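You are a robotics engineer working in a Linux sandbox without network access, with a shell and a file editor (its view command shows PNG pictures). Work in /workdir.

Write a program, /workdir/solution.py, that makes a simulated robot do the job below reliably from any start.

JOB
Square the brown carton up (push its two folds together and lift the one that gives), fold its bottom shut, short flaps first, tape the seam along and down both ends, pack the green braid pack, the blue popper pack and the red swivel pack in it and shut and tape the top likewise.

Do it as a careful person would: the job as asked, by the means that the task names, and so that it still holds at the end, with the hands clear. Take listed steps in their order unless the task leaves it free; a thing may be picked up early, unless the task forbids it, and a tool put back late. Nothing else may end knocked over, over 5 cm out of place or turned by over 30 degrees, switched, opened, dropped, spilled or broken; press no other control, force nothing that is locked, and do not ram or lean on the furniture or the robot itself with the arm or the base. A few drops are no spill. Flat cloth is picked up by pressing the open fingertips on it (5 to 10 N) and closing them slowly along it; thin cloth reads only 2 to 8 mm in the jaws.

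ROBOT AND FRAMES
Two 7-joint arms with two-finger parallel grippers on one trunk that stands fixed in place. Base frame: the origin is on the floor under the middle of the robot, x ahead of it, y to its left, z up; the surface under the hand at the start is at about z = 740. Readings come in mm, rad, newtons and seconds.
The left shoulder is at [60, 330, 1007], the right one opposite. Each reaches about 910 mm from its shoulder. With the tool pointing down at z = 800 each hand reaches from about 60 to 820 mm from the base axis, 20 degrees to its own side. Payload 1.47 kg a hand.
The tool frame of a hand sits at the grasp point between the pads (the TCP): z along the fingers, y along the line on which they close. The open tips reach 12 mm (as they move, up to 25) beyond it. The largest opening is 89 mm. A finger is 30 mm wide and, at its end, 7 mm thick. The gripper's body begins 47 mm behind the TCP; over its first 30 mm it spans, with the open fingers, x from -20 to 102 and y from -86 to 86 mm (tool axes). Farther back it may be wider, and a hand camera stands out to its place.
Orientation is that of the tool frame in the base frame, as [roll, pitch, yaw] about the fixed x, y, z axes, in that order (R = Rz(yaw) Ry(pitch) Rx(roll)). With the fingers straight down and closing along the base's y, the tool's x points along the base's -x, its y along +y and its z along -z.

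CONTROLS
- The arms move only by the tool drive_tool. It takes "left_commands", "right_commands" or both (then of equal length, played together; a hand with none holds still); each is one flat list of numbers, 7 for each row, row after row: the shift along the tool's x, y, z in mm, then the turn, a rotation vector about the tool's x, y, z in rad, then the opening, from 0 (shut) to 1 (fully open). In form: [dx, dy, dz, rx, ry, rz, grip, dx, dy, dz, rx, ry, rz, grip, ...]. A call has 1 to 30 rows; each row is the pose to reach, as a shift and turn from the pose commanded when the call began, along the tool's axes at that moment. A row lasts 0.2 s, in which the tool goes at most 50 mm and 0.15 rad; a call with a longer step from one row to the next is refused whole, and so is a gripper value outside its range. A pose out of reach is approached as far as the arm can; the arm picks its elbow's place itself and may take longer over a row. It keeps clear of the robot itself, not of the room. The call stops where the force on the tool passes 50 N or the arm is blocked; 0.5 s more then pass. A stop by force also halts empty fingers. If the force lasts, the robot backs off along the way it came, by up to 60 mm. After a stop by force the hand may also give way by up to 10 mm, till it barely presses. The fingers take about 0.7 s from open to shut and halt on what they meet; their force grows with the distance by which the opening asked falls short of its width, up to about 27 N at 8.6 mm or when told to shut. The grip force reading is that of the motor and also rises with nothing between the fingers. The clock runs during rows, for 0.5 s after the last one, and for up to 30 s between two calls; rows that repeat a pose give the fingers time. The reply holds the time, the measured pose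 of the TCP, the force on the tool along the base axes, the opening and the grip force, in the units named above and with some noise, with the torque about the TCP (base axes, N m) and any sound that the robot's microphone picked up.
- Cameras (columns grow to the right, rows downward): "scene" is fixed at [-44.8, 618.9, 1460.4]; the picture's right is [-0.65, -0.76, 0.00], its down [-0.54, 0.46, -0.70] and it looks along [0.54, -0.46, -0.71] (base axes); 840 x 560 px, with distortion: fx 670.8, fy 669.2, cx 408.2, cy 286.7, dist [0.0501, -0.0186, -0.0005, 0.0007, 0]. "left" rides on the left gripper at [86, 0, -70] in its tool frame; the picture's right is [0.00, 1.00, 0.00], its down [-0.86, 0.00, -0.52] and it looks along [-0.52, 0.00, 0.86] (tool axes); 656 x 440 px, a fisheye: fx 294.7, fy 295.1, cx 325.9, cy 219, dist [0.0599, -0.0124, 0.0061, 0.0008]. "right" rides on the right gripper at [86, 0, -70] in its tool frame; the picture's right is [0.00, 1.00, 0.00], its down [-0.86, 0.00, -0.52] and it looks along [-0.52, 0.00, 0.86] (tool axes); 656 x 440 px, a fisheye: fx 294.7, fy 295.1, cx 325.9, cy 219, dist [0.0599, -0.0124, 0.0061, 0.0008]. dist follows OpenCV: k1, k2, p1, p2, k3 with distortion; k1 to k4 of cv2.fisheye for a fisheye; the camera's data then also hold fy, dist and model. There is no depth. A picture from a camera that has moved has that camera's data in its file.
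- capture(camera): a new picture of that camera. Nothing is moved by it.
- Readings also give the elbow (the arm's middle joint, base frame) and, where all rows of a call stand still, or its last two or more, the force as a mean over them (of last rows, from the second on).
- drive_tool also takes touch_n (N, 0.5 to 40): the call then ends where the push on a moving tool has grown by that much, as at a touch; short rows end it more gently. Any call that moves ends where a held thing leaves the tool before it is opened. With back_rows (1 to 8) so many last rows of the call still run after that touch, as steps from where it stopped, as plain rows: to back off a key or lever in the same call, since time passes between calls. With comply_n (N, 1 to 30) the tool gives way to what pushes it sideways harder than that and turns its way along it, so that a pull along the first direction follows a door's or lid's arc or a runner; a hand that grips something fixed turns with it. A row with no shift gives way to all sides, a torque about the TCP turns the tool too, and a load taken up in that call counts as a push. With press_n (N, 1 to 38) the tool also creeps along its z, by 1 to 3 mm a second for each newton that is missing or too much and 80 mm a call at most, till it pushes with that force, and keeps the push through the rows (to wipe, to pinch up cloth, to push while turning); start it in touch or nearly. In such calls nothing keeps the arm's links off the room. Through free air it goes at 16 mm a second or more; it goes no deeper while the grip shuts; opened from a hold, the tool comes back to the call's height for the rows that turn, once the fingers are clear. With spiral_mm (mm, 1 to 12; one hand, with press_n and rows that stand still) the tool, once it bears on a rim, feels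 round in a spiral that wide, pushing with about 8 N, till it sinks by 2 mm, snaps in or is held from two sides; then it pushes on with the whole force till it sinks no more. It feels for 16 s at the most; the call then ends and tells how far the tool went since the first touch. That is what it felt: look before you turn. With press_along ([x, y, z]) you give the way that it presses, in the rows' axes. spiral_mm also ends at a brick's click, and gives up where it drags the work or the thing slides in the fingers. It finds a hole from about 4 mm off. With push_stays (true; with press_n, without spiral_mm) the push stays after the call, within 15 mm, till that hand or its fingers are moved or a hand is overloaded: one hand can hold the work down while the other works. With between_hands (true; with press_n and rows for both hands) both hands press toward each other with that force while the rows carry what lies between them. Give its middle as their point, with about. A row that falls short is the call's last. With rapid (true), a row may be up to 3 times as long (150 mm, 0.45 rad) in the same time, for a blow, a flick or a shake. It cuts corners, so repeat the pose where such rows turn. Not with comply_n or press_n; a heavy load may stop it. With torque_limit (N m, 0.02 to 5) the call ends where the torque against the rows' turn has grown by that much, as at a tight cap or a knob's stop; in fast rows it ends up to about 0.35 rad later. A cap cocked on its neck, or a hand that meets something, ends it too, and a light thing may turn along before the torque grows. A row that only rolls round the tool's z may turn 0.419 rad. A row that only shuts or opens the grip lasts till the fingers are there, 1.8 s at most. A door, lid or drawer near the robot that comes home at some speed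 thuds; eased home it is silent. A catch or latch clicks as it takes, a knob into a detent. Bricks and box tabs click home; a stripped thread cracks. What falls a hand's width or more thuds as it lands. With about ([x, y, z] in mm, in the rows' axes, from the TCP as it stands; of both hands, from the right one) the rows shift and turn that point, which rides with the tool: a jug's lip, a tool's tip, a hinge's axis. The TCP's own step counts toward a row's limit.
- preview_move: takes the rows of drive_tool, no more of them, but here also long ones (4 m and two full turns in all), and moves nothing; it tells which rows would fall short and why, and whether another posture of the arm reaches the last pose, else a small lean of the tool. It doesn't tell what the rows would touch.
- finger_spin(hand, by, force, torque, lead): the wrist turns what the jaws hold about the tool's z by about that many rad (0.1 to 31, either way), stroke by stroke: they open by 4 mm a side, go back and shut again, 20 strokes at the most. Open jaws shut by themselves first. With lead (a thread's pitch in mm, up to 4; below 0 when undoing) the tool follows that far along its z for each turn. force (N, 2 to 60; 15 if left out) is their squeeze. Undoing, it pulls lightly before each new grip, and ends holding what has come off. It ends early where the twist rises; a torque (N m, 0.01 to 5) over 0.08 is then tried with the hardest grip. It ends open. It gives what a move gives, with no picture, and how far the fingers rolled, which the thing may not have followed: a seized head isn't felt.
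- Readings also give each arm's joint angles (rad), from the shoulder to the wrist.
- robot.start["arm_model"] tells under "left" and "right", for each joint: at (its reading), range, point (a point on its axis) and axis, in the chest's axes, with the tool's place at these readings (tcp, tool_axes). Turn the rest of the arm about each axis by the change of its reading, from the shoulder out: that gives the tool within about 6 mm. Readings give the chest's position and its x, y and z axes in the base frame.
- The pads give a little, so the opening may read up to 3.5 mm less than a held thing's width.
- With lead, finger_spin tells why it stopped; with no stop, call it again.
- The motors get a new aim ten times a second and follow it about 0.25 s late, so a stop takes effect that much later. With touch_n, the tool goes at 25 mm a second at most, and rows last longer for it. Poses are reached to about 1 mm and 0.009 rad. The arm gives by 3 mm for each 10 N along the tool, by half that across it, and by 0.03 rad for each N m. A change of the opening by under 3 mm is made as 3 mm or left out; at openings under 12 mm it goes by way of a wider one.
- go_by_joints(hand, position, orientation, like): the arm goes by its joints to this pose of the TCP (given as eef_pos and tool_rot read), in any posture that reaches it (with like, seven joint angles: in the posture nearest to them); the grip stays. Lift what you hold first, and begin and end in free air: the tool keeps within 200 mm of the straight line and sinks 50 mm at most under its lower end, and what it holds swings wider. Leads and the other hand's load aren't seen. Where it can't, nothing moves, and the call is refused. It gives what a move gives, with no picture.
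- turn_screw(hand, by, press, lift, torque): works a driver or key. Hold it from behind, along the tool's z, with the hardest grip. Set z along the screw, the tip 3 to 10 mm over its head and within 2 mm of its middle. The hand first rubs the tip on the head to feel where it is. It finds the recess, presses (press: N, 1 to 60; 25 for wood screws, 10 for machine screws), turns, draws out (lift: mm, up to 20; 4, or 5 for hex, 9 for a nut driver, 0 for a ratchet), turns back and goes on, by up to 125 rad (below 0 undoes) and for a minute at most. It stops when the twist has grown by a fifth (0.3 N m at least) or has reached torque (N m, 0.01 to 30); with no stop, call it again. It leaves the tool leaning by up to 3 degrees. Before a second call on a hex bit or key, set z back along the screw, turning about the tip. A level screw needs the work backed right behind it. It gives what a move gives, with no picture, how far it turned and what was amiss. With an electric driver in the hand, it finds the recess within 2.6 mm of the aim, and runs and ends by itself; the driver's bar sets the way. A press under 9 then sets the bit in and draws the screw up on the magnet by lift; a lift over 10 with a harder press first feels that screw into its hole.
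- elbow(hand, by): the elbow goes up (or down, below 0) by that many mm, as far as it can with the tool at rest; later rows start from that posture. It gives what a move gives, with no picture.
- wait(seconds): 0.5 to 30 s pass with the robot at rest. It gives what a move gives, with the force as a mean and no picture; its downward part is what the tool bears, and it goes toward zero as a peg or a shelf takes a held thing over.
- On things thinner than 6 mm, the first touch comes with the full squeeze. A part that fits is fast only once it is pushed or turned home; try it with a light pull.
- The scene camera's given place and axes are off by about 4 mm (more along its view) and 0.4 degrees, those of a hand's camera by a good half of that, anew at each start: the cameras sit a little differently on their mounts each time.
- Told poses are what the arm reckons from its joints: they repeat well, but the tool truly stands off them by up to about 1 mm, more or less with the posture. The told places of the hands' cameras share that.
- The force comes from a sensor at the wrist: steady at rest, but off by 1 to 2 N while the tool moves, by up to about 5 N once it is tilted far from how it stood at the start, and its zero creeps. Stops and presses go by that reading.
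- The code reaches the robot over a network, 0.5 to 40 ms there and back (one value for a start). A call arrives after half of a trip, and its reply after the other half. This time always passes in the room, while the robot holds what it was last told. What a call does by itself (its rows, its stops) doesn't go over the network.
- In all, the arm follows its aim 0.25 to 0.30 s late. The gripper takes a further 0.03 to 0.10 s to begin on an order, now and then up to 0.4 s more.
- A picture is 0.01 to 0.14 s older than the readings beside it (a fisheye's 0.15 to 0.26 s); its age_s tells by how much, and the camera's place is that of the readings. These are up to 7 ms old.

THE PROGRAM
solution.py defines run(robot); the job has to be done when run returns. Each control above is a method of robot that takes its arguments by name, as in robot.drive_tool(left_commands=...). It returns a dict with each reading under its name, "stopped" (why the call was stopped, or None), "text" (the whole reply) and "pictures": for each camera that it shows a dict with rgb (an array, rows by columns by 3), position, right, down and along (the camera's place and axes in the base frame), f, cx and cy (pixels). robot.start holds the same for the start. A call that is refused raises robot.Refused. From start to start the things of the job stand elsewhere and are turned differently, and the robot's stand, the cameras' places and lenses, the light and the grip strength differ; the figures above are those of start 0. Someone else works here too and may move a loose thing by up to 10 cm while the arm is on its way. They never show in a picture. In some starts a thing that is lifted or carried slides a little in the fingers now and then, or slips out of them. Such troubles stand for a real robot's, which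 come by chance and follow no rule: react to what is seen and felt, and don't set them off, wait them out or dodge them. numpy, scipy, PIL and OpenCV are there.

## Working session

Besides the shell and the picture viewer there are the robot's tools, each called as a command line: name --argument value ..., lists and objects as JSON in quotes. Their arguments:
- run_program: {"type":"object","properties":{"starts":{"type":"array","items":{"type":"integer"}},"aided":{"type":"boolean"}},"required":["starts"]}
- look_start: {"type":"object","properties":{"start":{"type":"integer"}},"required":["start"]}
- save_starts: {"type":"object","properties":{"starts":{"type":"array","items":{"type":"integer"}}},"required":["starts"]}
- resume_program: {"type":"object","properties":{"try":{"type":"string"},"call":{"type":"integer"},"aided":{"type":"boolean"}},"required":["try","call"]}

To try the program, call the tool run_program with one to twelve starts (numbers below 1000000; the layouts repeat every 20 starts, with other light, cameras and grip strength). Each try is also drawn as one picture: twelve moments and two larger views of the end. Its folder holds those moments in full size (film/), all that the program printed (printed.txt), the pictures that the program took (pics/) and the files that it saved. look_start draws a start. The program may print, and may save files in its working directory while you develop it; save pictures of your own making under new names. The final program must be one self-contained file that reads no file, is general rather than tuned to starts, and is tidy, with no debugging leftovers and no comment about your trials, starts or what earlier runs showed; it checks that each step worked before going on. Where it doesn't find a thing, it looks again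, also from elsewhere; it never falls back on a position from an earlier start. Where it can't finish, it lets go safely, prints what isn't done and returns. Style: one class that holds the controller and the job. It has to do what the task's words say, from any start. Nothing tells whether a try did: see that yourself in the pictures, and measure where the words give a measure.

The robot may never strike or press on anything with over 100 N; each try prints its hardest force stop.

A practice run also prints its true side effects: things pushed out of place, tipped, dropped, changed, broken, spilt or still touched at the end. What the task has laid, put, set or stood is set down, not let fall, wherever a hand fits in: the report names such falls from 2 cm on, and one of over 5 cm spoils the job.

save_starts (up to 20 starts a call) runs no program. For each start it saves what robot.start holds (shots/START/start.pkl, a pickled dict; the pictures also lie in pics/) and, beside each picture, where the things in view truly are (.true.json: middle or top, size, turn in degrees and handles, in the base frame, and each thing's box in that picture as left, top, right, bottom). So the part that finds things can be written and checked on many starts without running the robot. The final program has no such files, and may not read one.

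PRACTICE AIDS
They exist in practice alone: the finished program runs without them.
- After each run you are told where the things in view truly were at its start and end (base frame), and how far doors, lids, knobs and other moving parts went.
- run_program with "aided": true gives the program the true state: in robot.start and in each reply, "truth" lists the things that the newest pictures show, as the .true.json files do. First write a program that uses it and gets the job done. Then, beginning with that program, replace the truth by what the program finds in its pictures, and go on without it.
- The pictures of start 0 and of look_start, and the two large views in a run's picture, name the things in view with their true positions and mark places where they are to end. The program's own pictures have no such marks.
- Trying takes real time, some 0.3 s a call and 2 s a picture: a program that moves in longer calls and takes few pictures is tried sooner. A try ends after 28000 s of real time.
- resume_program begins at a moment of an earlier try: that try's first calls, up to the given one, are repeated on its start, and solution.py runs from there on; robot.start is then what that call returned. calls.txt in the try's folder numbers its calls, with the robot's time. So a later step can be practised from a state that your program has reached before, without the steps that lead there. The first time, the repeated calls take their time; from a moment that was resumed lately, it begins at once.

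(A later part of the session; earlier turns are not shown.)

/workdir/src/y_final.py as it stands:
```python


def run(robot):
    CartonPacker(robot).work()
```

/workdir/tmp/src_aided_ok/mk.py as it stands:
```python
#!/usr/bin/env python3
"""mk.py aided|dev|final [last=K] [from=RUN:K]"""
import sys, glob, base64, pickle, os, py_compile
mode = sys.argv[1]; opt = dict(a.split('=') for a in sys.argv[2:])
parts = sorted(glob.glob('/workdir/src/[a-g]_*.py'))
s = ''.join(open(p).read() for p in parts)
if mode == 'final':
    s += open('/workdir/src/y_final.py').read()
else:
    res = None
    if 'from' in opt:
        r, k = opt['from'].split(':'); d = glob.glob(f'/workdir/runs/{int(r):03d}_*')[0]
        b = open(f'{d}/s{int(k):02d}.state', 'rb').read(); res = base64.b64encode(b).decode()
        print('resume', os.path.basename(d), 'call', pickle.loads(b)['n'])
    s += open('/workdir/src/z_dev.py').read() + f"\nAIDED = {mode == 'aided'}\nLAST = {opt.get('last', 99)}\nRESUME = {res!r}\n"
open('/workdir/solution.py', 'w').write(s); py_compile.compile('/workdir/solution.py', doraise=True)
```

```bash
cd /workdir/src; cat e_job.py
```

```text
    # ------------------------------------------------------------------ squaring

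    def lower_wall(self):
        """The frame under the middle of the lying carton's lower wall."""
        return self.box @ pose(85 * cos(self.wall) * Y)

    def make_room(self):
        """Draws the flat carton aside if a finger wouldn't fit between a fold and the board or the gun."""
        def plan():
            on_top = self.box @ touching(10 * Z, UPRIGHT, (0, 0, 12))
            return {'left': [shift(v, on_top) for v in (175 * Z, 15 * Z, by + 15 * Z, by + 175 * Z)]}
        for _ in range(4):
            board, gun = place(inv(self.lower_wall()), outline(self.board, BOARD_SIZE)), carried(inv(self.lower_wall()) @ self.gun, GUN_BALLS)
            least = board[np.abs(board[:, 0]) < 25, 1].max(initial=-999) - RIGHT_FOLD + 36
            most = (gun[:, 1] - gun[:, 3])[np.abs(gun[:, 0]) < gun[:, 3] + 20].min(initial=999) - LEFT_FOLD - 42
            aside = np.clip(0, least, most) if least < most else (least + most) / 2
            if abs(aside) < 5:
                return
            by = (aside + 2 * np.sign(aside)) * self.box[:3, 1]
            way = self.approach(plan, self.find_box)['left']
            self.drive({'left': way[1]})
            if not self.push('left', -Z, 9, 25):
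                raise RuntimeError('the flat carton was not felt under the fingers')
            self.nudge('left', by, step=5)
            self.drive({'left': way[2:]}, step=20)
            self.find_box()
        raise RuntimeError('no room beside the flat carton')

    def square(self):
        if self.wall > FLAT:
            self.watch(measure=self.measure_wall)
        if self.wall < 10:
            self.make_room()
        if self.wall < 55:
            self.raise_walls()
        for hold in (6, 20, 30):
            self.set_creases(hold)
            self.watch(measure=self.measure_wall)
            if self.wall > 86:
                break
        if abs(self.wall - 90) > 8:
            raise RuntimeError('the carton does not stay square')
        self.wall = 90

    def raise_walls(self):
        """Pushes the two folds together and lifts the right one till the walls stand."""
        def blocker(out, up=0, tilt=0):
            return self.lower_wall() @ touching([0, LEFT_FOLD + 8 - tilt / 12 + out, 1.5 + tilt / 12 + up], rot(X, -tilt) @ UPRIGHT)

        def lifter(out, up=0, angle=self.wall):
            return self.lower_wall() @ touching([0, RIGHT_FOLD + 163 - 171 * cos(angle) - out,
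                                                 2.5 + 171 * (sin(angle) - sin(FLAT)) - angle / 9 + up], UPRIGHT)

        # The walls' angle, the squeeze and how far the carton has slid to the right.
        stages = np.array([(2, 8, 0), (6, 16, 0), (10, 22, 0), (15, 18, 3), (25, 12, 10), (35, 8, 20), (50, 5, 45), (65, 3, 75),
                           (80, 2, 100), (90, 2, 110)])
        stages = stages[stages[:, 0] >= self.wall]
        stages[:, 2] -= stages[0, 2]

        def plan():
            return {'right': [lifter(9, 170), lifter(9, 12)] + [lifter(slid - lead / 2, 0, a) for a, lead, slid in stages],
                    'left': [blocker(14, 170), blocker(14, 12)] + [blocker(-slid - lead / 2, 0, np.clip(a - 30, 0, 45))
                                                                    for a, lead, slid in stages]}
        self.set_grip(left=0, right=0)
        ways = self.approach(plan, self.find_box)
        self.drive({hand: shift(25 * Z, ways[hand][1]) for hand in HANDS})
        zero = self.force('left')
        if self.drive({'left': blocker(14, 1.5), 'right': lifter(9, 1.5)}, step=4, touch_n=4):
            raise RuntimeError('the fingers did not get down beside the folds')
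        self.drive({'left': blocker(14), 'right': lifter(9)})
        for k, (angle, _, _) in enumerate(stages, 2):
            self.drive({hand: ways[hand][k] for hand in HANDS}, step=6)
            if not (1 if 5 < angle < 40 else -9) < self.pushing('left', -self.box[:3, 1], zero) < 42:
                raise RuntimeError('the walls did not rise')
        self.box, self.wall = self.lower_wall() @ pose(-(stages[-1, 2] + 2) * Y), 90
        self.press('right', 10)
        if (self.at('right') - ways['right'][-1])[2, 3] < -12:
            raise RuntimeError('the raised fold was lost')
        self.drive({'left': [shift(self.box[:3, :3] @ [0, 40, 40], self.aimed['left']), self.on_tube(90, 60, 170)]})

    def on_tube(self, angle, up, y=30):
        """The left fingertip over the upper wall of the lying carton, whose end walls stand at an angle."""
        return self.lower_wall() @ touching([0, y - 169 * cos(angle), 7 + 169 * sin(angle) + up], UPRIGHT)

    def set_creases(self, hold):
        """Leans the walls far past square and holds them there, so that they spring back to square."""
        angle, self.grip['left'] = self.wall, 0
        self.travel('left', [self.on_tube(angle, 60), self.on_tube(angle, 0), self.on_tube(135, 0)])
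        self.drive({'left': self.on_tube(angle, 12)})
        if not self.push('left', -Z, 7, 25):
            raise RuntimeError('the upper wall was not felt')
        sunk = (self.aimed['left'] - self.on_tube(angle, 0))[2, 3]
        if self.at('right')[2, 3] < 1000:
            self.nudge('right', self.box[:3, :3] @ [0, -8, 15], step=5)
            self.nudge('right', self.box[:3, :3] @ [0, -60, 80])
        self.drive({'left': [self.on_tube(a, sunk) for a in np.linspace(angle, 133, 10)]}, step=6)
        self.call('wait', seconds=hold)
        self.drive({'left': [self.on_tube(a, sunk + (133 - a) / 6) for a in np.linspace(133, 88, 10)]}, step=6)
        self.drive({'left': self.on_tube(88, 90)}, step=20)
        self.box, self.wall = self.lower_wall(), 90

    # ------------------------------------------------------------------ turning and folding

    def upper_end(self):
        return {0: 1, 180: -1}.get(self.roll)

    def lid(self):
        """The frame in the middle of the upper face, as it lies when the flaps are shut."""
        return shift((MIDDLE_HEIGHT[self.roll] + HALF_HEIGHT) * Z, self.box)

    def carton_top(self):
        if self.upper_end() is None:
            return TABLE + 7 + 170 * sin(self.wall)
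        return self.lid()[2, 3] + LONG_FLAP * cos(min(90, self.flaps[self.upper_end()].min()))

    def carton_gap(self, balls):
        """The least distance from each set of balls to the carton."""
        if self.box is None:
            return np.full(len(balls), 999)
        half = [137 if self.roll % 180 else 92, 127 + 85 * abs(cos(self.wall)), self.carton_top() - TABLE]
        return (norm(np.maximum(np.abs(place(inv(self.box), balls[..., :3])) - half, 0), axis=2) - balls[..., 3]).min(1)

    def turn_to(self, roll, yaw=0):
        """Stands the carton on the work spot, with its top (roll 0) or its bottom (180) up."""
        while self.roll != roll:
            self.carry(flat_pose(*self.spot, 0), 90)
        if moved(self.box, flat_pose(*self.spot, yaw)) > 35:
            self.carry(flat_pose(*self.spot, yaw))

    def carry(self, target, roll=0):
        """Clamps the carton between the hands by its end walls and sets it down at a target, rolled about the seam's axis."""
        begun, rolled = self.roll, (self.roll + roll) % 360
        first, last = MIDDLE_HEIGHT[self.roll], MIDDLE_HEIGHT[rolled]
        high = 175 if roll else first + 8
        toward_top = 18 if 0 in (self.roll, rolled) else 0
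        clear = self.carton_top() - TABLE + 60

        def clamp(hand, t, height, gap, slant=None):
            side, frame = SIDE[hand], blend(self.box, target, t)
            point = rot(Y, begun + t * roll) @ [0, side * (HALF_LENGTH + gap), toward_top] + height * Z
            if slant is None:       # the left wrist keeps away from its shoulder
                slant = roll * (t - .5 + (hand == 'left') * (510 - frame[0, 3]) / 650)
            R = rot(Y, slant) @ aim([0, -side * cos(55), -sin(55)], -Z)
            return frame @ touching(point, R, (-15, 0, 21))

        def move(stations, **options):
            self.drive({hand: [clamp(hand, *station) for station in stations] for hand in HANDS}, **options)

        def squeeze():
            return np.mean([self.pushing(hand, -SIDE[hand] * self.box[:3, 1], zero[hand]) for hand in HANDS])

        def plan():
            stations = ((0, clear, 70, -25), (0, first, 22), (0, high, 0), (.5, high, 0), (1, high, 0), (1, last, 0), (1, 280, 65, -20))
            return {hand: [clamp(hand, *station) for station in stations] for hand in HANDS}
        self.set_grip(left=.55, right=.55)
        self.approach(plan, self.find_box)
        move([(0, first + 50, 30), (0, first, 22)])
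        zero, gap = {hand: self.force(hand) for hand in HANDS}, -2.
        move([(0, first, gap)], step=5, rest=1)
        for _ in range(3):
            if abs(squeeze() - 9) > 1.5:
                gap += np.clip(.6 * (squeeze() - 9), -4, 4)
                move([(0, first, gap)], step=3, rest=1)
        if squeeze() < 5:
            raise RuntimeError('the carton was not felt between the hands')
        move([(0, high, gap)], step=15)
        move([(t, high, gap) for t in np.linspace(0, 1, 16)[1:]], step=15)
        move([(1, last + 6, gap)], step=12)
        move([(1, last - 1, gap)], step=3)
        move([(1, last - 1, 6)], step=3)
        move([(1, last, 25)], step=10)
        self.box, self.roll = target, rolled
        move([(1, last + 40, 50), (1, self.carton_top() - TABLE + 50, 65, -20)], loose=True)
        self.watch()

    def fold(self, roll):
        """Folds an end's short flaps, then its long ones; holds them down for longer if they spring back."""
        self.turn_to(roll)
        flaps = self.flaps[self.upper_end()]
        for fold, which, least in ((self.fold_short_flaps, [0, 1], 65), (self.fold_long_flaps, [2, 3], 36)):
            for hold in (5, 12, 25):
                if flaps[which].min() < least:
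                    fold(hold)
                    self.watch(measure=lambda views: self.measure_flaps(views, which))
            if flaps[which].min() < least:
                raise RuntimeError('the flaps spring back too far')

    def fold_short_flaps(self, hold):
        """Folds both short flaps at once, far past shut, so that they stay nearly down."""
        def finger(hand, angle, out=0, up=0):
            side = SIDE[hand]
            R = rot(X, -10 * side) @ aim(-Z, side * Y)
            along, edge = (72, -15) if angle <= 80 else (46, 15)
            point = rot(X, side * angle) @ [0, 2 * side, along] + [0, side * (SHORT_HINGE[1] + out), SHORT_HINGE[2] - HALF_HEIGHT + up]
            return self.lid() @ touching(point, R, (edge, 0, 25))

        begin = max(0, self.flaps[self.upper_end()][:2].min() - 10)
        angles = [*np.arange(begin, 80, 10), 80, 90, 102, 115, 127]

        def plan():
            return {hand: [finger(hand, 0, 25, 70), finger(hand, begin, 14)] + [finger(hand, a) for a in angles] for hand in HANDS}
        self.set_grip(left=0, right=0)
        ways = self.approach(plan, self.find_box)
        self.drive({hand: ways[hand][1] for hand in HANDS}, step=15)
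        self.drive({hand: ways[hand][2:] for hand in HANDS}, step=8)
        self.call('wait', seconds=hold)
        self.drive({hand: [finger(hand, a) for a in (115, 102, 90, 80, 65, 50)] for hand in HANDS}, step=8)
        self.drive({hand: finger(hand, 0, 0, 80) for hand in HANDS})
        self.flaps[self.upper_end()][:2] = 74

    def on_long_flap(self, hand, angle, y, out=0, up=0):
        """The left fingertip on the far long flap, or the right one on the near one."""
        side = SIDE[hand]
        along = 76 - min(angle, 50) / 5
        point = rot(Y, -side * angle) @ [2 * side, 0, along] + [side * (LONG_HINGE[0] + 15 + out), y, LONG_HINGE[2] - HALF_HEIGHT + 4 + up]
        return self.lid() @ touching(point, rot(X, -35 * side) @ UPRIGHT)

    def sweep(self, hand, y, angles=(0, 12, 25, 38, 50, 62, 74, 84, 93)):
        return [self.on_long_flap(hand, angle, y) for angle in angles]

    def far_flap(self):
        return 2 if self.roll else 3

    def fold_far_flap(self):
        """One hand keeps the short flaps down while the other folds the far long flap over them."""
        def keeper(up):
            return self.lid() @ touching([-28, 0, up - 3], rot(Y, -20) @ UPRIGHT, (0, 0, 12))

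        def plan():
            return {'right': [keeper(135), keeper(35), keeper(0)],
                    'left': [self.on_long_flap('left', 0, 130, 25, 70), self.on_long_flap('left', 0, 85, 12),
                             *self.sweep('left', 85), *self.sweep('left', 10, (30, 93))]}
        self.set_grip(left=0, right=1)
        ways = self.approach(plan, self.find_box)
        self.drive({'right': ways['right'][1]}, step=15)
        self.drive({'right': ways['right'][2]}, step=5)
        self.drive({'left': ways['left'][1]}, step=15)
        self.drive({'left': self.sweep('left', 85)}, step=6)
        self.call('wait', seconds=4)
        self.drive({'right': [keeper(20), keeper(135)]}, step=15)
        self.drive({'left': [*self.sweep('left', 85, (75, 60, 45, 30)), self.on_long_flap('left', 30, 130, 0, 70)]}, step=10)
        self.flaps[self.upper_end()][[0, 1, self.far_flap()]] = 88, 88, 51

    def fold_long_flaps(self, hold):
        """One hand presses the far long flap shut, and so holds the carton, while the other folds the near one."""
        def plan():
            return {'left': [self.on_long_flap('left', 25, 60, 0, 70), *self.sweep('left', 10)[2:]],
                    'right': [self.on_long_flap('right', 0, -50, 25, 70), self.on_long_flap('right', 0, 0, 12), *self.sweep('right', 0)]}
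        if self.flaps[self.upper_end()][self.far_flap()] < 15:
            self.fold_far_flap()
        self.set_grip(left=0, right=0)
        ways = self.approach(plan, self.find_box)
        self.drive({'left': ways['left'][1]}, step=15)
        self.drive({'left': ways['left'][2:-1]}, step=8)
        self.press('left', 14)
        self.drive({'right': ways['right'][1]}, step=15)
        self.drive({'right': ways['right'][2:]}, step=6)
        self.call('wait', seconds=hold + 3)
        self.drive({hand: self.sweep(hand, y, (75, 60, 45, 30)) for hand, y in zip(HANDS, (10, 0))}, step=8)
        self.drive({hand: self.on_long_flap(hand, 25, 60 * SIDE[hand], 0, 70) for hand in HANDS})
        self.flaps[self.upper_end()][:] = 88, 88, 51, 51
```

```bash
cd /workdir/src; cat f_tape.py
```

```text
    # ------------------------------------------------------------------ taping

    def with_gun(self, y, z, slope):
        """The left hand's pose that puts the gun's roller over the seam; the handle leads along y, raised by a slope."""
        return self.lid() @ touching([0, y, z], aim(-X, -cos(slope) * Y - sin(slope) * Z), ROLLER) @ self.gun_grasp

    def gun_ready(self):
        return self.with_gun(200, 130, 55)

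    def tack_way(self):
        return [self.with_gun(y, z, 55) for y, z in ((40, 100), (5, 25), (5, ROLLER_RADIUS), (100, ROLLER_RADIUS), (170, 100))]

    def strip_way(self):
        end = HALF_LENGTH + ROLLER_RADIUS
        return [self.with_gun(*station) for station in (
            (0, 110, 80), (-end - 25, 60, 90), (-end - 12, -50, 90), (-end, 12, 90), (-90, 12, 85), (60, 12, 48), (end, 12, 28), (end, -50, 28),
            (end + 80, -10, 35), (end + 70, 100, 50))]

    def gun_place(self, reach):
        """The gun's own place, shifted till it is as far from the shoulder as a slanted grasp needs."""
        home = self.gun if self.gun_home is None else self.gun_home
        return shift(max(reach - norm(home[:2, 3] - (60, 330)), 0) * np.array([.95, .35, 0]), home)

    def grasp_gun(self, way):
        self.set_grip(left=.6)
        way = self.grasp('left', lambda: {'left': way()}, self.find_gun, HANDLE_WIDTH)
        self.gun_home = self.gun if self.gun_home is None else self.gun_home
        return way

    def slide_gun(self, reach):
        """Takes the lying gun from above, slides it to its place and turns it there, with its head away from the carton."""
        def way():
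            goal, start = self.gun_place(reach), self.gun @ STEEP_GRASP
            turn = wrap(heading(goal) - 90) - wrap(heading(self.gun) - 90)
            there = [pose((goal @ STEEP_GRASP)[:3, 3], rot(Z, t * turn) @ start[:3, :3]) for t in np.linspace(0, 1, 4)]
            return [shift(130 * Z, start), start, *there, shift(130 * Z, there[-1])]
        if moved(self.gun, self.gun_place(reach), 360) > 25:
            way = self.grasp_gun(way)
            self.drive({'left': way[2:-1]}, step=8, turn=4)
            self.gun = self.gun_place(reach)
            self.set_grip(left=.6)
            self.drive({'left': way[-1]}, step=15)
            if self.find_gun() > 25:
                raise RuntimeError('the tape gun is not in its place')

    def turn_gun_over(self):
        """Lifts the flipped gun by its tail and rolls it; set down head first, it swivels in the fingers till it lies flat."""
        def way():
            stations = [(-125, 130, 35, 0), (-125, 2, 35, 0), *[(-60, 320, 35, -roll) for roll in (0, 60, 120, 180)], (60, 290, 90, 180),
                        *[(150 - 275 * sin(lean), 275 * cos(lean) - 29, slant, 180) for lean, slant in ((15, 90), (40, 90), (55, 75), (70, 55), (80, 32))],
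                        (-150, 130, 32, 180)]
            return [self.gun @ pose([x, -17, z], slanted(slant) @ rot(Z, roll)) for x, z, slant, roll in stations]
        way = self.grasp_gun(way)
        self.load['left'] = NOTHING
        self.drive({'left': way[2:8]}, step=20)
        self.drive({'left': way[8:-1]}, step=8, turn=4)
        self.load['left'], self.flipped = None, False
        self.set_grip(left=.6)
        self.drive({'left': way[-1]}, step=15)
        self.travel('left', [self.gun @ shift(130 * Z, STEEP_GRASP)])
        self.find_gun()

    def lay_gun(self, reach):
        """Puts a gun right that has fallen or lies amiss."""
        if self.flipped:
            self.slide_gun(580)
            self.turn_gun_over()
        self.slide_gun(reach)

    def take_gun(self):
        def way():
            if moved(self.gun, self.gun_place(510)) > 45:
                raise RuntimeError('the tape gun has been moved')
            grasp = self.gun @ GUN_GRASP
            return [shift(130 * Z, grasp), grasp, shift(260 * Z, grasp), self.gun_ready()]
        self.gun_grasp = GUN_GRASP
        way = self.grasp_gun(way)
        self.load['left'] = carried(inv(GUN_GRASP), GUN_BALLS)
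        self.nudge('left', 30 * Z, step=6)
        self.drive({'left': way[2]}, step=20)
        self.check_gun()

    def is_tacked(self):
        view, = self.watch(['right'])
        tacked = np.median([self.tape_contrast(view, y) for y in (45, 60, 75)]) > LEAST_CONTRAST
        self.flaps[self.upper_end()][2:] = 90 if tacked else 51
        return tacked

    def is_taped(self):
        """Glare may hide the tape on the lid from one of the cameras."""
        views = self.watch()
        lid = [max(self.tape_contrast(view, y) for view in views) for y in range(-100, 101, 50)]
        ends = [self.tape_contrast(view, SIDE[view['hand']] * HALF_LENGTH, -30) for view in views]
        return min(lid + ends) > LEAST_CONTRAST

    def tape(self, roll):
        """The right hand holds the carton whenever the gun moves near it."""
        self.lay_gun(510)
        self.turn_to(roll, TAPING_YAW)
        if not (self.attempt and self.is_taped()):
            self.take_gun()
            if not self.is_tacked():
                self.tack()
                if not self.is_tacked():
                    raise RuntimeError('the tape does not keep the flaps shut')
            self.lay_strip()
            self.put_back('left')
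            self.find_gun()
            self.let_up()
            if not self.is_taped():
                raise RuntimeError('the tape does not reach along the seam and down both ends')

    def hold_down(self, holder, obstacles, force):
        """Presses on the flaps with the right hand, whose pose at a height over them the holder gives."""
        flaps = self.carton_top() - self.lid()[2, 3]
        self.set_grip(right=.65)
        self.approach(lambda: {'right': [holder(flaps + 65), holder(0)]}, lambda: self.find_box(['right']), obstacles)
        self.drive({'right': holder(flaps + 12)}, step=20)
        self.drive({'right': holder(4)}, step=6)
        self.press('right', force)
        if abs((self.at('right') - holder(0))[2, 3]) > 7:
            raise RuntimeError('the flaps do not shut')

    def let_up(self):
        if (self.at('right') - self.lid())[2, 3] < 60:
            self.nudge('right', 20 * Z, step=4)
            self.nudge('right', [-40, -40, 110], step=20, loose=True)

    def sweep_of(self, way):
        """Balls that fill the left arm and the gun along a way."""
        return self.balls('left', self.postures('left', way, NOTHING)[1][0]).reshape(-1, 4)

    def tack(self):
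        """Holds the long flaps shut and tapes them together beside the hand."""
        def holder(up):
            return self.lid() @ touching([0, -75, up], rot(X, 30) @ aim(-Z, -Y), (15, 0, 20))
        self.hold_down(holder, self.sweep_of(self.tack_way()), 14)
        self.travel('left', [self.gun_ready(), *self.tack_way()])
        self.check_gun()
        way = self.tack_way()
        self.travel('left', way)
        self.drive({'left': way[1]}, step=20, rest=1)
        if not self.push('left', -Z, 7, 25):
            raise RuntimeError('the roller did not meet the flaps')
        self.nudge('left', way[3][:3, 3] - way[2][:3, 3], step=5)
        self.nudge('left', 15 * Z, step=5)
        self.drive({'left': [way[4], self.gun_ready()]}, step=15, loose=True)
        self.let_up()
        self.flaps[self.upper_end()][:] = 90

    def lay_strip(self):
        """Holds the carton and lays one strip up one end, along the seam and down the other end."""
        def holder(up):
            return self.lid() @ touching([72, -70, up], rot(Z, -22) @ rot(Y, 29) @ UPRIGHT, (15, 0, 20))

        def offset(y, z, slope):
            return self.box[:3, :3].T @ (self.aimed['left'] - self.with_gun(y, z, slope))[:3, 3]
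        self.hold_down(holder, self.sweep_of(self.strip_way()), 20)
        self.travel('left', self.strip_way())
        self.check_gun()
        way, seam, end, bite = self.strip_way(), self.box[:3, 1], HALF_LENGTH + ROLLER_RADIUS, 5
        self.drive({'left': way[:2]})
        self.drive({'left': way[2]}, step=15, rest=1)
        zero = self.force('left')
        if not self.push('left', seam, 5.5, 35, give=1.6):
            raise RuntimeError('the roller did not meet the end wall')
        deep = offset(-end, -50, 90)[1]
        self.drive({'left': [self.with_gun(deep - end, -4, 90), self.with_gun(deep + 6 - end, 6, 90),
                             self.with_gun(-100, ROLLER_RADIUS - bite, 87)]}, step=4)
        for y, slope in ((-40, 72), (30, 55), (HALF_LENGTH - 25, 36), (HALF_LENGTH - 5, 30)):
            bite += np.clip(.7 * (7 - self.pushing('left', -Z, zero)), -4, 4)
            self.drive({'left': self.with_gun(y, ROLLER_RADIUS - bite, slope)}, step=5)
        self.drive({'left': [self.with_gun(end - 3, ROLLER_RADIUS - bite, 28), self.with_gun(end + 8, 2, 28),
                             self.with_gun(end + 8, -20, 28)]}, step=4, rest=1)     # pressed higher up, it would catch on the wall's rim
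        zero = self.force('left')
        for _ in range(2):
            if not self.push('left', -seam, 5.5, 30, zero, give=1.6):
                raise RuntimeError('the roller did not meet the other end wall')
            self.nudge('left', -16 * Z, step=4)
        self.nudge('left', 25 * seam, step=5)
        self.drive({'left': way[-2:]}, step=15, loose=True)

    # ------------------------------------------------------------------ packing

    def room_beside(self, colour, packs, at=0, span=40):
        """How far the other packs keep from the sides of a pack, within a span of a place along it."""
        others = [outline(T, self.size[other]) for other, T in packs.items() if other != colour]
        x, y, _ = place(inv(packs[colour]), np.reshape(others, (-1, 3))).T
        return np.abs(y[np.abs(x - at) < span]).min(initial=999) - self.size[colour][1] / 2

    def on_pack(self, colour):
        """Of the right hand's two poses on a pack, half a turn apart, the one that suits its berth and spares the carton."""
        def merit(grasp):
            return grasp[:3, 0] @ rot(Z, BERTHS[colour].turn / 3)[:, 0] + min(self.carton_gap(carried(grasp, GRIPPER_BALLS)[None])[0], 25) / 5
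        return max([self.packs[colour] @ pose(0 * Z, rot(Z, half)) @ self.in_hand(colour) for half in (0, 180)], key=merit)

    def make_way(self, colour):
        """Sets the carton aside if it stands in the hand's way to a pack."""
        balls = carried(self.on_pack(colour), GRIPPER_BALLS)
        if self.carton_gap(balls[None])[0] < 15:
            shifts = np.array(sorted(itertools.product((0, 30, 60), range(-80, 81, 20), [0], [0]), key=norm))
            self.carry(shift(shifts[np.argmax(np.minimum(self.carton_gap(balls - shifts[:, None]), 35)), :3], self.box))

    def free_pack(self, colour):
        """Makes room for a finger beside a pack, by sliding it or its neighbour aside."""
        for by, which, end in itertools.product(sorted(range(-70, 71, 10), key=abs), self.packs, (-1, 1)):
            after, at = {**self.packs, which: self.packs[which] @ pose(by * Y)}, end * (self.size[which][0] / 2 - 3)
            rooms = [self.room_beside(which, packs, at, 18) for packs in (self.packs, after)]
            rooms += [self.room_beside(which, after, 0, abs(at) + 6) + 10, self.room_beside(colour, after) - 8]
            if min(rooms) > FINGER_ROOM and (after[which][2, 3] < BOARD - 1 or self.on_board(after[which], 10)):
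                return self.slide_pack(which, at, by)
        raise RuntimeError(f'no room beside the {colour} pack')

    def slide_pack(self, colour, at, by):
        """Takes a pack by an end that stands out and slides it sideways."""
        def plan():
            grasp = touching([at, 0, height - 15], aim(-Z, -at * X), (0, 0, 22))
            return {'right': [self.packs[colour] @ shift([0, y, z], grasp) for y, z in ((0, 130), (0, 0), (by, 0), (by, 130))]}
        _, width, height = self.size[colour]
        self.set_grip(right=(width + 13) / 89)
        way = self.grasp('right', plan, lambda: self.find_pack(colour), width)
        self.drive({'right': way[2]}, step=5)
        self.set_grip(right=(width + 13) / 89)
        self.drive({'right': way[3]}, step=15)
        self.packs[colour] = self.packs[colour] @ pose(by * Y)
        self.find_pack(colour)

    def in_hand(self, colour):
        (length, _, height), berth = self.size[colour], BERTHS[colour]
        return touching([-berth.ahead * length / PACKS[colour][0], 0, height - 15], rot(Y, berth.lean) @ UPRIGHT, (0, 0, 22))

    def entry(self, colour):
        """The right hand's way from over the carton, where it leans toward its shoulder, to just over a pack's berth."""
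        (turn, lean, x, y, _), grasp = BERTHS[colour], self.in_hand(colour)
        low, rim = FLOOR + grasp[2, 3], HALF_HEIGHT + LONG_HINGE[2] + LONG_FLAP
        if turn:
            stations = ((0, .7 * y, rim + 60), (0, .7 * y, rim), (0, .7 * y, low + 50), (0, y, low + 46), (0, y, low + 4))
        else:       # across the seam the camera just fits between the long flaps: it goes in first and leans on the far one
            stations = [(x + aside, y, z) for aside, z in ((-6, rim + 60), (-7, rim), (-8, rim - 55), (-8, rim - 73), (8, rim - 74),
                                                           (8, rim - 90), (0, rim - 100), (0, low + 4))]
        return [self.box @ pose(station, rot(X, 10 * (k == 0)) @ rot(Z, turn) @ grasp[:3, :3]) for k, station in enumerate(stations)]

    def take_pack(self, colour):
        def plan():
            grasp, entry = self.on_pack(colour), self.entry(colour)
            if self.room_beside(colour, self.packs) < FINGER_ROOM or self.carton_gap(carried(grasp, GRIPPER_BALLS)[None])[0] < 10:
                raise RuntimeError(f'no room beside the {colour} pack')
            return {'right': [shift(130 * Z, grasp), grasp, shift(220 * Z, grasp), shift(15 * Z, entry[0]), entry[1], entry[-1]]}
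        self.make_way(colour)
        if self.room_beside(colour, self.packs) < FINGER_ROOM + 3:
            self.free_pack(colour)
        length, width, _ = self.size[colour]
        self.set_grip(right=(width + 13) / 89)
        way = self.grasp('right', plan, lambda: self.find_pack(colour), width)
        self.lifted = colour
        self.load['right'] = carried(inv(self.in_hand(colour)), np.array([[x, 0, 15, 26] for x in (26 - length / 2, length / 2 - 26)]))
        self.nudge('right', 20 * Z, step=6)
        self.drive({'right': way[2]}, step=25)

    def put_in(self, colour):
        """Sets the held pack down on the carton's floor or, if that has failed twice, on a pack that lies in its berth."""
        way = self.entry(colour)
        self.travel('right', [shift(15 * Z, way[0]), way[1], way[-1]])
        self.find_box()
        way = self.entry(colour)
        self.drive({'right': way[0]})
        if self.drive({'right': way[1:]}, step=5, touch_n=6) and (self.at('right') - way[-1])[2, 3] > (10 if self.attempt < 2 else 40):
            raise RuntimeError('the hand did not get into the carton')
        if not self.push('right', -Z, 2.5, 20):
            raise RuntimeError("the carton's floor was not felt")
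        self.load['right'] = None
        self.set_grip(right=(self.size[colour][1] + 6) / 89)
        self.nudge('right', 25 * Z, step=6)
        self.drive({'right': [shift((way[1] - self.aimed['right'])[2, 3] * Z, self.aimed['right']), way[0]]}, step=12, loose=True)

    def in_carton(self, colour):
        """Whether the cameras see 12 square cm of a pack's colour inside the carton."""
        views = self.watch()
        inside = place(self.box, list(itertools.product(range(-75, 76, 10), range(-110, 111, 10), [FLOOR + 25])))
        return max(np.count_nonzero(self.sample(view, self.coloured(view, colour) * view['clear'], inside)) for view in views) > 12

    def pack(self, colour):
        """A pack that has slipped from the fingers may lie in the carton already."""
        if not (self.attempt and self.in_carton(colour)):
            self.take_pack(colour)
            self.put_in(colour)
            if not self.in_carton(colour):
                raise RuntimeError(f'the {colour} pack is not seen in the carton')
        del self.packs[colour]
```

```bash
cd /workdir/src; cat z_dev.py; cat /workdir/dev/sm; cat /workdir/dev/ends.py; cat /workdir/dev/vw.py
```

```text
import pickle, time, traceback, base64
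LOG = open('log.txt', 'w')
def log(*a): print(*a, file=LOG, flush=True)
KEEP = 'grip load back spot box board roll wall flaps gun gun_grasp gun_home flipped packs size lifted taken_from aimed arm_model chest mount white'.split()
NAMES = {'green': 'green braid pack', 'blue': 'blue popper pack', 'red': 'red swivel pack'}

class Dev(CartonPacker):
    def __init__(self, robot):
        self.saved = pickle.loads(base64.b64decode(RESUME)) if RESUME else None
        if self.saved: robot.start['arm_model'] = self.saved['arm_model']; robot.start.setdefault('chest position', self.saved['chest'])
        super().__init__(robot)
        self.n = 0; self.nfail = 0; self.truth = {}; self.fresh = {}; self.npic = 0; self.step = ''
        if self.saved: self.__dict__.update(self.saved); self.white = self.white or {h: np.array(w) for h, w in WHITE.items()}
        for t in robot.start.get('truth') or []: self.truth[t['name']] = t
        if AGAIN > 1 and self.gun_home is None: self.gun_home = self.gun

    def who(self):
        st = [f for f in traceback.extract_stack()[:-2] if f.name not in ('call', 'drive', 'nudge', 'run', '<lambda>', '<module>', 'work', 'move', 'who', 'persist', 'logged', 'press', '<listcomp>', '_run_code')]
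        return '/'.join(f'{f.name[:12]}' for f in st[-2:]) + f':{st[-1].lineno}'

    def call(self, control, **a):
        t0 = time.time()
        try: r = super().call(control, **a)
        except self.robot.Refused as e:
            log('   REFUSED', control, str(e)[:150]); raise
        self.n += 1
        for t in r.get('truth') or []: self.truth[t['name']] = self.fresh[t['name']] = t
        if control != 'capture' and (control != 'go_by_joints' or r['stopped']):
            L = self.state
            extra = ' | '.join(l for l in r['text'].split('\n') if not l.startswith(('left_', 'right_', 'chest', 'time', 'left joints', 'right joints', 'stops so far')))
            extra = __import__("re").sub("hardest press of base, trunk or arm so far: (\\d+) N", r"h\1", extra)
            extra = extra.replace("the force on the tool changed by as much as was asked; the commanded pose now lies on the row's line, as far along as the tool got", 'touch')
            hands = [h for h in HANDS if h + '_commands' in a or a.get('hand') == h or control == 'wait' or (L[h + '_ft_force'][2] > 5)]
            log(f'{self.n} {L["time"]:.0f}s', control[:2], self.who(), *['%s%s f%s o%.0f' % (h[0].upper(), np.round(L[h + '_eef_pos']).astype(int).tolist(), np.round(L[h + '_ft_force'], 1).tolist(), L[h + '_opening']) for h in hands], self.angles(), extra[:170])
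        return r

    def angles(self):
        t = self.truth
        if 'brown carton' not in t: return ''
        g = lambda n: '%.0f' % abs(t['brown carton ' + n]['now']) if 'brown carton ' + n in t else '?'
        c = t['brown carton']; e = 'top' if self.roll == 0 else 'bottom'
        s = 'w%s %s %s %d/%d' % (g('left wall'), ','.join(g(f'{s} {e} flap') for s in ('right', 'left', 'back', 'front')), np.array(c['centre']).astype(int).tolist(), c['yaw'] + 90, c['tilt'])
        if s == getattr(self, 'lasts', ''): return ''
        self.lasts = s
        return '<' + s + '>'

    def travel(self, hand, way, obstacles=NOTHING):
        super().travel(hand, way, obstacles)
        c = self.follow(hand, self.joints(hand)[None], way, np.vstack([self.arm_balls(OTHER[hand]), obstacles]))[0][0]
        if c > 2: log('   COST %.1f' % c, hand, np.degrees(self.joints(hand)).round().astype(int).tolist())

    def route(self, hand, target, around, attempt):
        t0 = time.process_time(); r = super().route(hand, target, around, attempt)
        log('   route' if r else '   NOROUTE', hand, attempt, len(r), np.degrees(self.joints(hand)).round().astype(int).tolist(), np.degrees(target).round().astype(int).tolist(), '%.1fs' % (time.process_time() - t0))
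        return r

    def swing(self, hand, route):
        ok = super().swing(hand, route)
        if not ok: log('   SWINGFAIL', hand, np.degrees(self.joints(hand)).round().astype(int).tolist())
        return ok

    def in_reach(self, hand, way):
        rows = [v for T in way for v in self.row(hand, T)]
        t = self.robot.preview_move(**{hand + '_commands': rows})['text']; self.n += 1
        if 'fall short' in t and 'joint 7' not in t: log('   preview', t[:120])
        return 'fall short' not in t

    def picture(self, hand):
        r = self.call('capture', camera=hand); p = r['pictures'][hand]
        self.npic += 1
        d = dict(p); d['rgb'] = cv2.imencode('.png', p['rgb'])[1]
        tag = [f.name for f in traceback.extract_stack() if f.name.startswith(('find_', 'check_', 'watch', 'survey'))]
        pickle.dump(dict(pic=d, hand=hand, n=self.n, truth=r.get('truth'), state={k: v for k, v in self.state.items() if k not in ('pictures', 'truth', 'text')}, step=self.step, who=[f.name for f in traceback.extract_stack()][-6:], me={k: getattr(self, k) for k in KEEP}), open(f'p{self.npic:03d}_{hand}_{tag[0] if tag else ""}.pkl', 'wb'))
        return p

    def work(self):
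        for k, (name, step) in enumerate(self.steps()):
            if self.saved and k < self.saved['k']: continue
            if k > LAST: break
            self.step = name
            pickle.dump(dict({a: getattr(self, a) for a in KEEP}, k=k, n=self.n, truth=self.truth), open(f's{k:02d}.state', 'wb'))
            log('==', k, name, 'call', self.n)
            if AGAIN and self.saved and k == self.saved['k']:
                def step(real=step):
                    if not self.attempt: raise RuntimeError('resumed')
                    real()
            if self.persist(lambda: self.logged(step)):
                self.let_go(); print('GAVE UP', name); return
        else: print('done')

    def logged(self, step, *a):
        try: return step(*a)
        except (RuntimeError, self.robot.Refused) as e:
            log('FAILED', self.step, e); print('FAILED', self.step, 'call', self.n, str(e)[:90]); self.nfail += 1
            if self.nfail > FAILS: raise SystemExit
            raise

    def survey(self): self.logged(super().survey)

    def let_go(self): self.logged(super().let_go)

    def look(self, hand, target):
        if getattr(self, 'looked', 0) != self.n: self.fresh = {}
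        v = super().look(hand, target); self.looked = self.n
        return v

    def calibrate(self, views):
        super().calibrate(views)
        log('   mount', *[np.append(m[:3, 3], np.degrees(Rotation.from_matrix(m[:3, :3]).as_rotvec())).round(2).tolist() for m in self.mount.values()])

    def off(self, name, T, TT):
        if TT is None: return ''
        e = inv(TT) @ T; a = wrap(heading(e), 180); bad = norm(e[:3, 3]) > 5 or abs(a) > 2.5
        return ('VISBAD ' if bad else '') + 'err %.1f %.1f %.1f %.1f' % (*e[:3, 3], a)

    def true_pose(self, name, z):
        t = self.fresh.get(name)
        return t and flat_pose(*t['centre'][:2], t['yaw'], t['centre'][2] - z)

    def true_box(self):
        t = self.fresh; wall = self.wall
        for n in ('left wall', 'right wall'):
            if 'brown carton ' + n in t: wall = t['brown carton ' + n]['now']
        c = t.get('brown carton') or t.get('brown carton inside')
        if not c: return None
        yaw = wrap(c['yaw'] + 90, 180); R = rot(Z, yaw) @ rot(Y, self.roll)
        F = np.array(c['centre']) if 'brown carton' in t else c['top'] - R @ [-86.7, 0, -44.3]
        return flat_pose(*(F + R @ [-1.7 - 85 * sin(wall), -85 * cos(wall), 0])[:2], yaw)

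    def seek(self, views, name, guesses, reach, turn):
        try: k, T = super().seek(views, name, guesses, reach, turn)
        except RuntimeError as e: log('   not found', name); raise
        c = name.split()[0]
        TT = self.true_pose(NAMES[c], PACKS[c][2] / 2) if c in NAMES else self.true_pose('red tape gun', 0) if c == 'tape' else self.true_pose('order board', 7) if c == 'board' else self.true_box()
        log('   seek', name, k, T[:3, 3].round().astype(int).tolist(), '%.0f sup %.3f' % (heading(T), self.support(views, guesses[k][0], T)), self.off(name, T, TT))
        return k, T

    def log_box(self, what, views):
        e = self.upper_end()
        log('  ', what, self.box[:2, 3].round().astype(int).tolist(), '%.1f' % heading(self.box), 'w%.0f' % self.wall, self.flaps[e].astype(int).tolist() if e else '', 'sup %.3f' % self.support(views, carton_shape(self.roll, self.wall, self.flaps), self.box), self.off('box', self.box, self.true_box()), self.angles())

    def seek_box(self, hands):
        old = self.box; views = super().seek_box(hands)
        if moved(old, self.box) > 10: log('   MOVED box', (inv(old) @ self.box)[:2, 3].round(), round(heading(self.box) - heading(old)))
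        if not any(f.name == 'watch' for f in traceback.extract_stack()): self.log_box('box', views)
        return views

    def watch(self, hands=HANDS, measure=None):
        views = super().watch(hands, measure); self.log_box('watch', views); return views

    def find_things(self, views):
        for t in self.truth.values(): self.fresh.setdefault(t['name'], t)
        super().find_things(views); log('   spot', self.spot.round(), 'back', np.round(self.back))

    def find_again(self, views):
        super().find_again(views); log('   sizes', self.size)

    def in_carton(self, colour):
        r = super().in_carton(colour); t = self.fresh.get(NAMES[colour])
        log('   in carton', colour, r, t and (place(inv(self.box), t['centre']).round().tolist(), round(wrap(t['yaw'] - heading(self.box), 180)), t.get('tilt'))); return r

    def tape_contrast(self, view, y, z=0):
        c = super().tape_contrast(view, y, z); self.cs = getattr(self, 'cs', []) + [round(float(c), 2)]; return c

    def is_tacked(self):
        self.cs = []; r = super().is_tacked(); log('   tape', self.cs, r); return r

    def is_taped(self):
        self.cs = []; r = super().is_taped(); log('   tape', self.cs, r); return r

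    def find_gun(self):
        d = super().find_gun()
        if d > 8: log('   MOVED gun %.0f' % d); print('moved gun %.0f' % d)
        return d

    def find_pack(self, colour):
        d = super().find_pack(colour); log('   room %.0f' % self.room_beside(colour, self.packs), 'carton %.0f' % self.carton_gap(carried(self.on_pack(colour), GRIPPER_BALLS)[None])[0])
        if d > 8: log('   MOVED', colour, round(d)); print('moved', colour, round(d))
        return d

    def check_gun(self):
        super().check_gun(); G = self.at('left') @ inv(self.gun_grasp); D = GUN_GRASP @ inv(self.gun_grasp); s = ''
        g = self.fresh.get('red tape gun')
        if g and g.get('handles'):
            c, h = place(inv(G), g['centre']), place(inv(G), g['handles'][0]); a = np.degrees(np.arctan2(h[2] - c[2], c[0] - h[0]))
            s = 'err %s pitch %.1f roller z %.1f' % (c.round(1).tolist(), a, c[2] - 142 * sin(a))
        log('   gun in hand', D[:3, 3].round(1).tolist(), '%.1f' % np.degrees(np.arcsin(-D[2, 0])), s)

    def entry(self, colour):
        t = self.fresh.get(NAMES[colour])
        if t and self.load['right'] is not None and self.looked == self.n and getattr(self, 'said', 0) != self.n:
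            self.said = self.n; log('   pack in hand', place(self.in_hand(colour) @ inv(self.at('right')), t['centre']).round(1).tolist(), 'tilt', t.get('tilt'))
        return super().entry(colour)


def run(robot):
    try: Dev(robot).work()
    except SystemExit: print('STOPPED')
#!/bin/bash
# sm RUN [pattern]: the notable lines of each try
for d in /workdir/runs/$(printf %03d $1)_*; do echo "#### $(basename $d)"; grep -E "${2:-FAILED|VISBAD|MOVED|COST|NOROUTE|SWINGFAIL|not found|tape \[}" $d/log.txt | cut -c1-${3:-190}; grep -A12 Traceback $d/printed.txt | tail -n 4; done
"""ends.py RUNS: rectified end walls (left, right) after each taping; ticks every 10 mm"""
from t10 import *
import sys
rows = []
for run in sys.argv[1:]:
  row = []; last = {}
  for g in groups(run):
    if g[0]['tag'] == 'watch' and len(g) == 2 and g[0]['step'].startswith('taping'): last[g[0]['step']] = g
  for g in last.values():
    p = packer(g); views = [p.look(h, p.lid()[:3, 3]) for h in HANDS]; p.box = p.fit(views, carton_shape(p.roll, 90, p.flaps), p.box, (12, 12, 0, 0, 0, 4))
    for v in views:
        zs, xs = np.mgrid[15:-105:-.8, -60:60:.8]; P = np.stack([xs, np.full_like(xs, SIDE[v['hand']] * HALF_LENGTH), zs], -1).reshape(-1, 3)
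        im = np.stack([np.concatenate([p.sample(v, v['rgb'][..., c], place(p.lid(), P[k:k + 20000])) for k in range(0, len(P), 20000)]) for c in (2, 1, 0)], -1).reshape(*xs.shape, 3)
        im = np.clip(im * 130 / np.median(im[40:, :, 2]), 0, 255).astype(np.uint8)
        for z in range(0, 100, 10): im[int((15 + z) / .8), :8 if z % 50 else 20] = 255
        cv2.putText(im, run + v['hand'][0], (50, 145), 0, .45, (255, 255, 255), 1); row.append(im)
  rows.append(np.hstack(row + [row[0] * 0] * (4 - len(row))))
rows += [rows[0] * 0] * (len(rows) % 2)
cv2.imwrite('/workdir/tmp/a.png', np.vstack([np.hstack(rows[k:k + 2]) for k in range(0, len(rows), 2)]))
import sys, glob, pickle, cv2, numpy as np
def rundir(r):
    r = str(r)
    if r == '-': return sorted(glob.glob('/workdir/runs/*'))[-1]
    a, _, s = r.partition('s')
    return glob.glob(f'/workdir/runs/{int(a):03d}_start{s or "*"}')[0]
def loadp(f):
    d = pickle.load(open(f, 'rb')); d['pic']['rgb'] = cv2.imdecode(d['pic']['rgb'], 1); r = f.split('/')[-2]; d['name'] = r[1:3] + 's' + r.split('start')[1] + ' ' + f.split('/')[-1][1:-4]; d['file'] = f
    return d
def get(r, k): return loadp(glob.glob(rundir(r) + f'/p{int(k):03d}_*.pkl')[0])
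def tile(ims, cols=2, out='/workdir/tmp/a.png', width=1400):
    w = min(max(i.shape[1] for i in ims), width // cols)
    ims = [cv2.resize(i, (w, i.shape[0] * w // i.shape[1]), interpolation=cv2.INTER_AREA) for i in ims]
    h = max(i.shape[0] for i in ims)
    W = np.zeros((h * ((len(ims) + cols - 1) // cols), w * cols, 3), np.uint8)
    for k, i in enumerate(ims): W[k // cols * h:k // cols * h + i.shape[0], k % cols * w:k % cols * w + w] = i
    cv2.imwrite(out, W)
def label(im, s):
    cv2.putText(im, s, (4, 22), 0, .8, (0, 255, 255), 2); return im
if __name__ == '__main__':
    cols = int(sys.argv[1]); ims = []; r = '-'
    for a in sys.argv[2:]:
        if ':' in a: r, a = a.split(':')
        d = get(r, a); ims.append(label(d['pic']['rgb'][..., ::-1].copy(), d['name']))
    tile(ims, cols)
```

```bash
cd /workdir/src; ./mk.py dev fails=6
```

```text
(no output)
```

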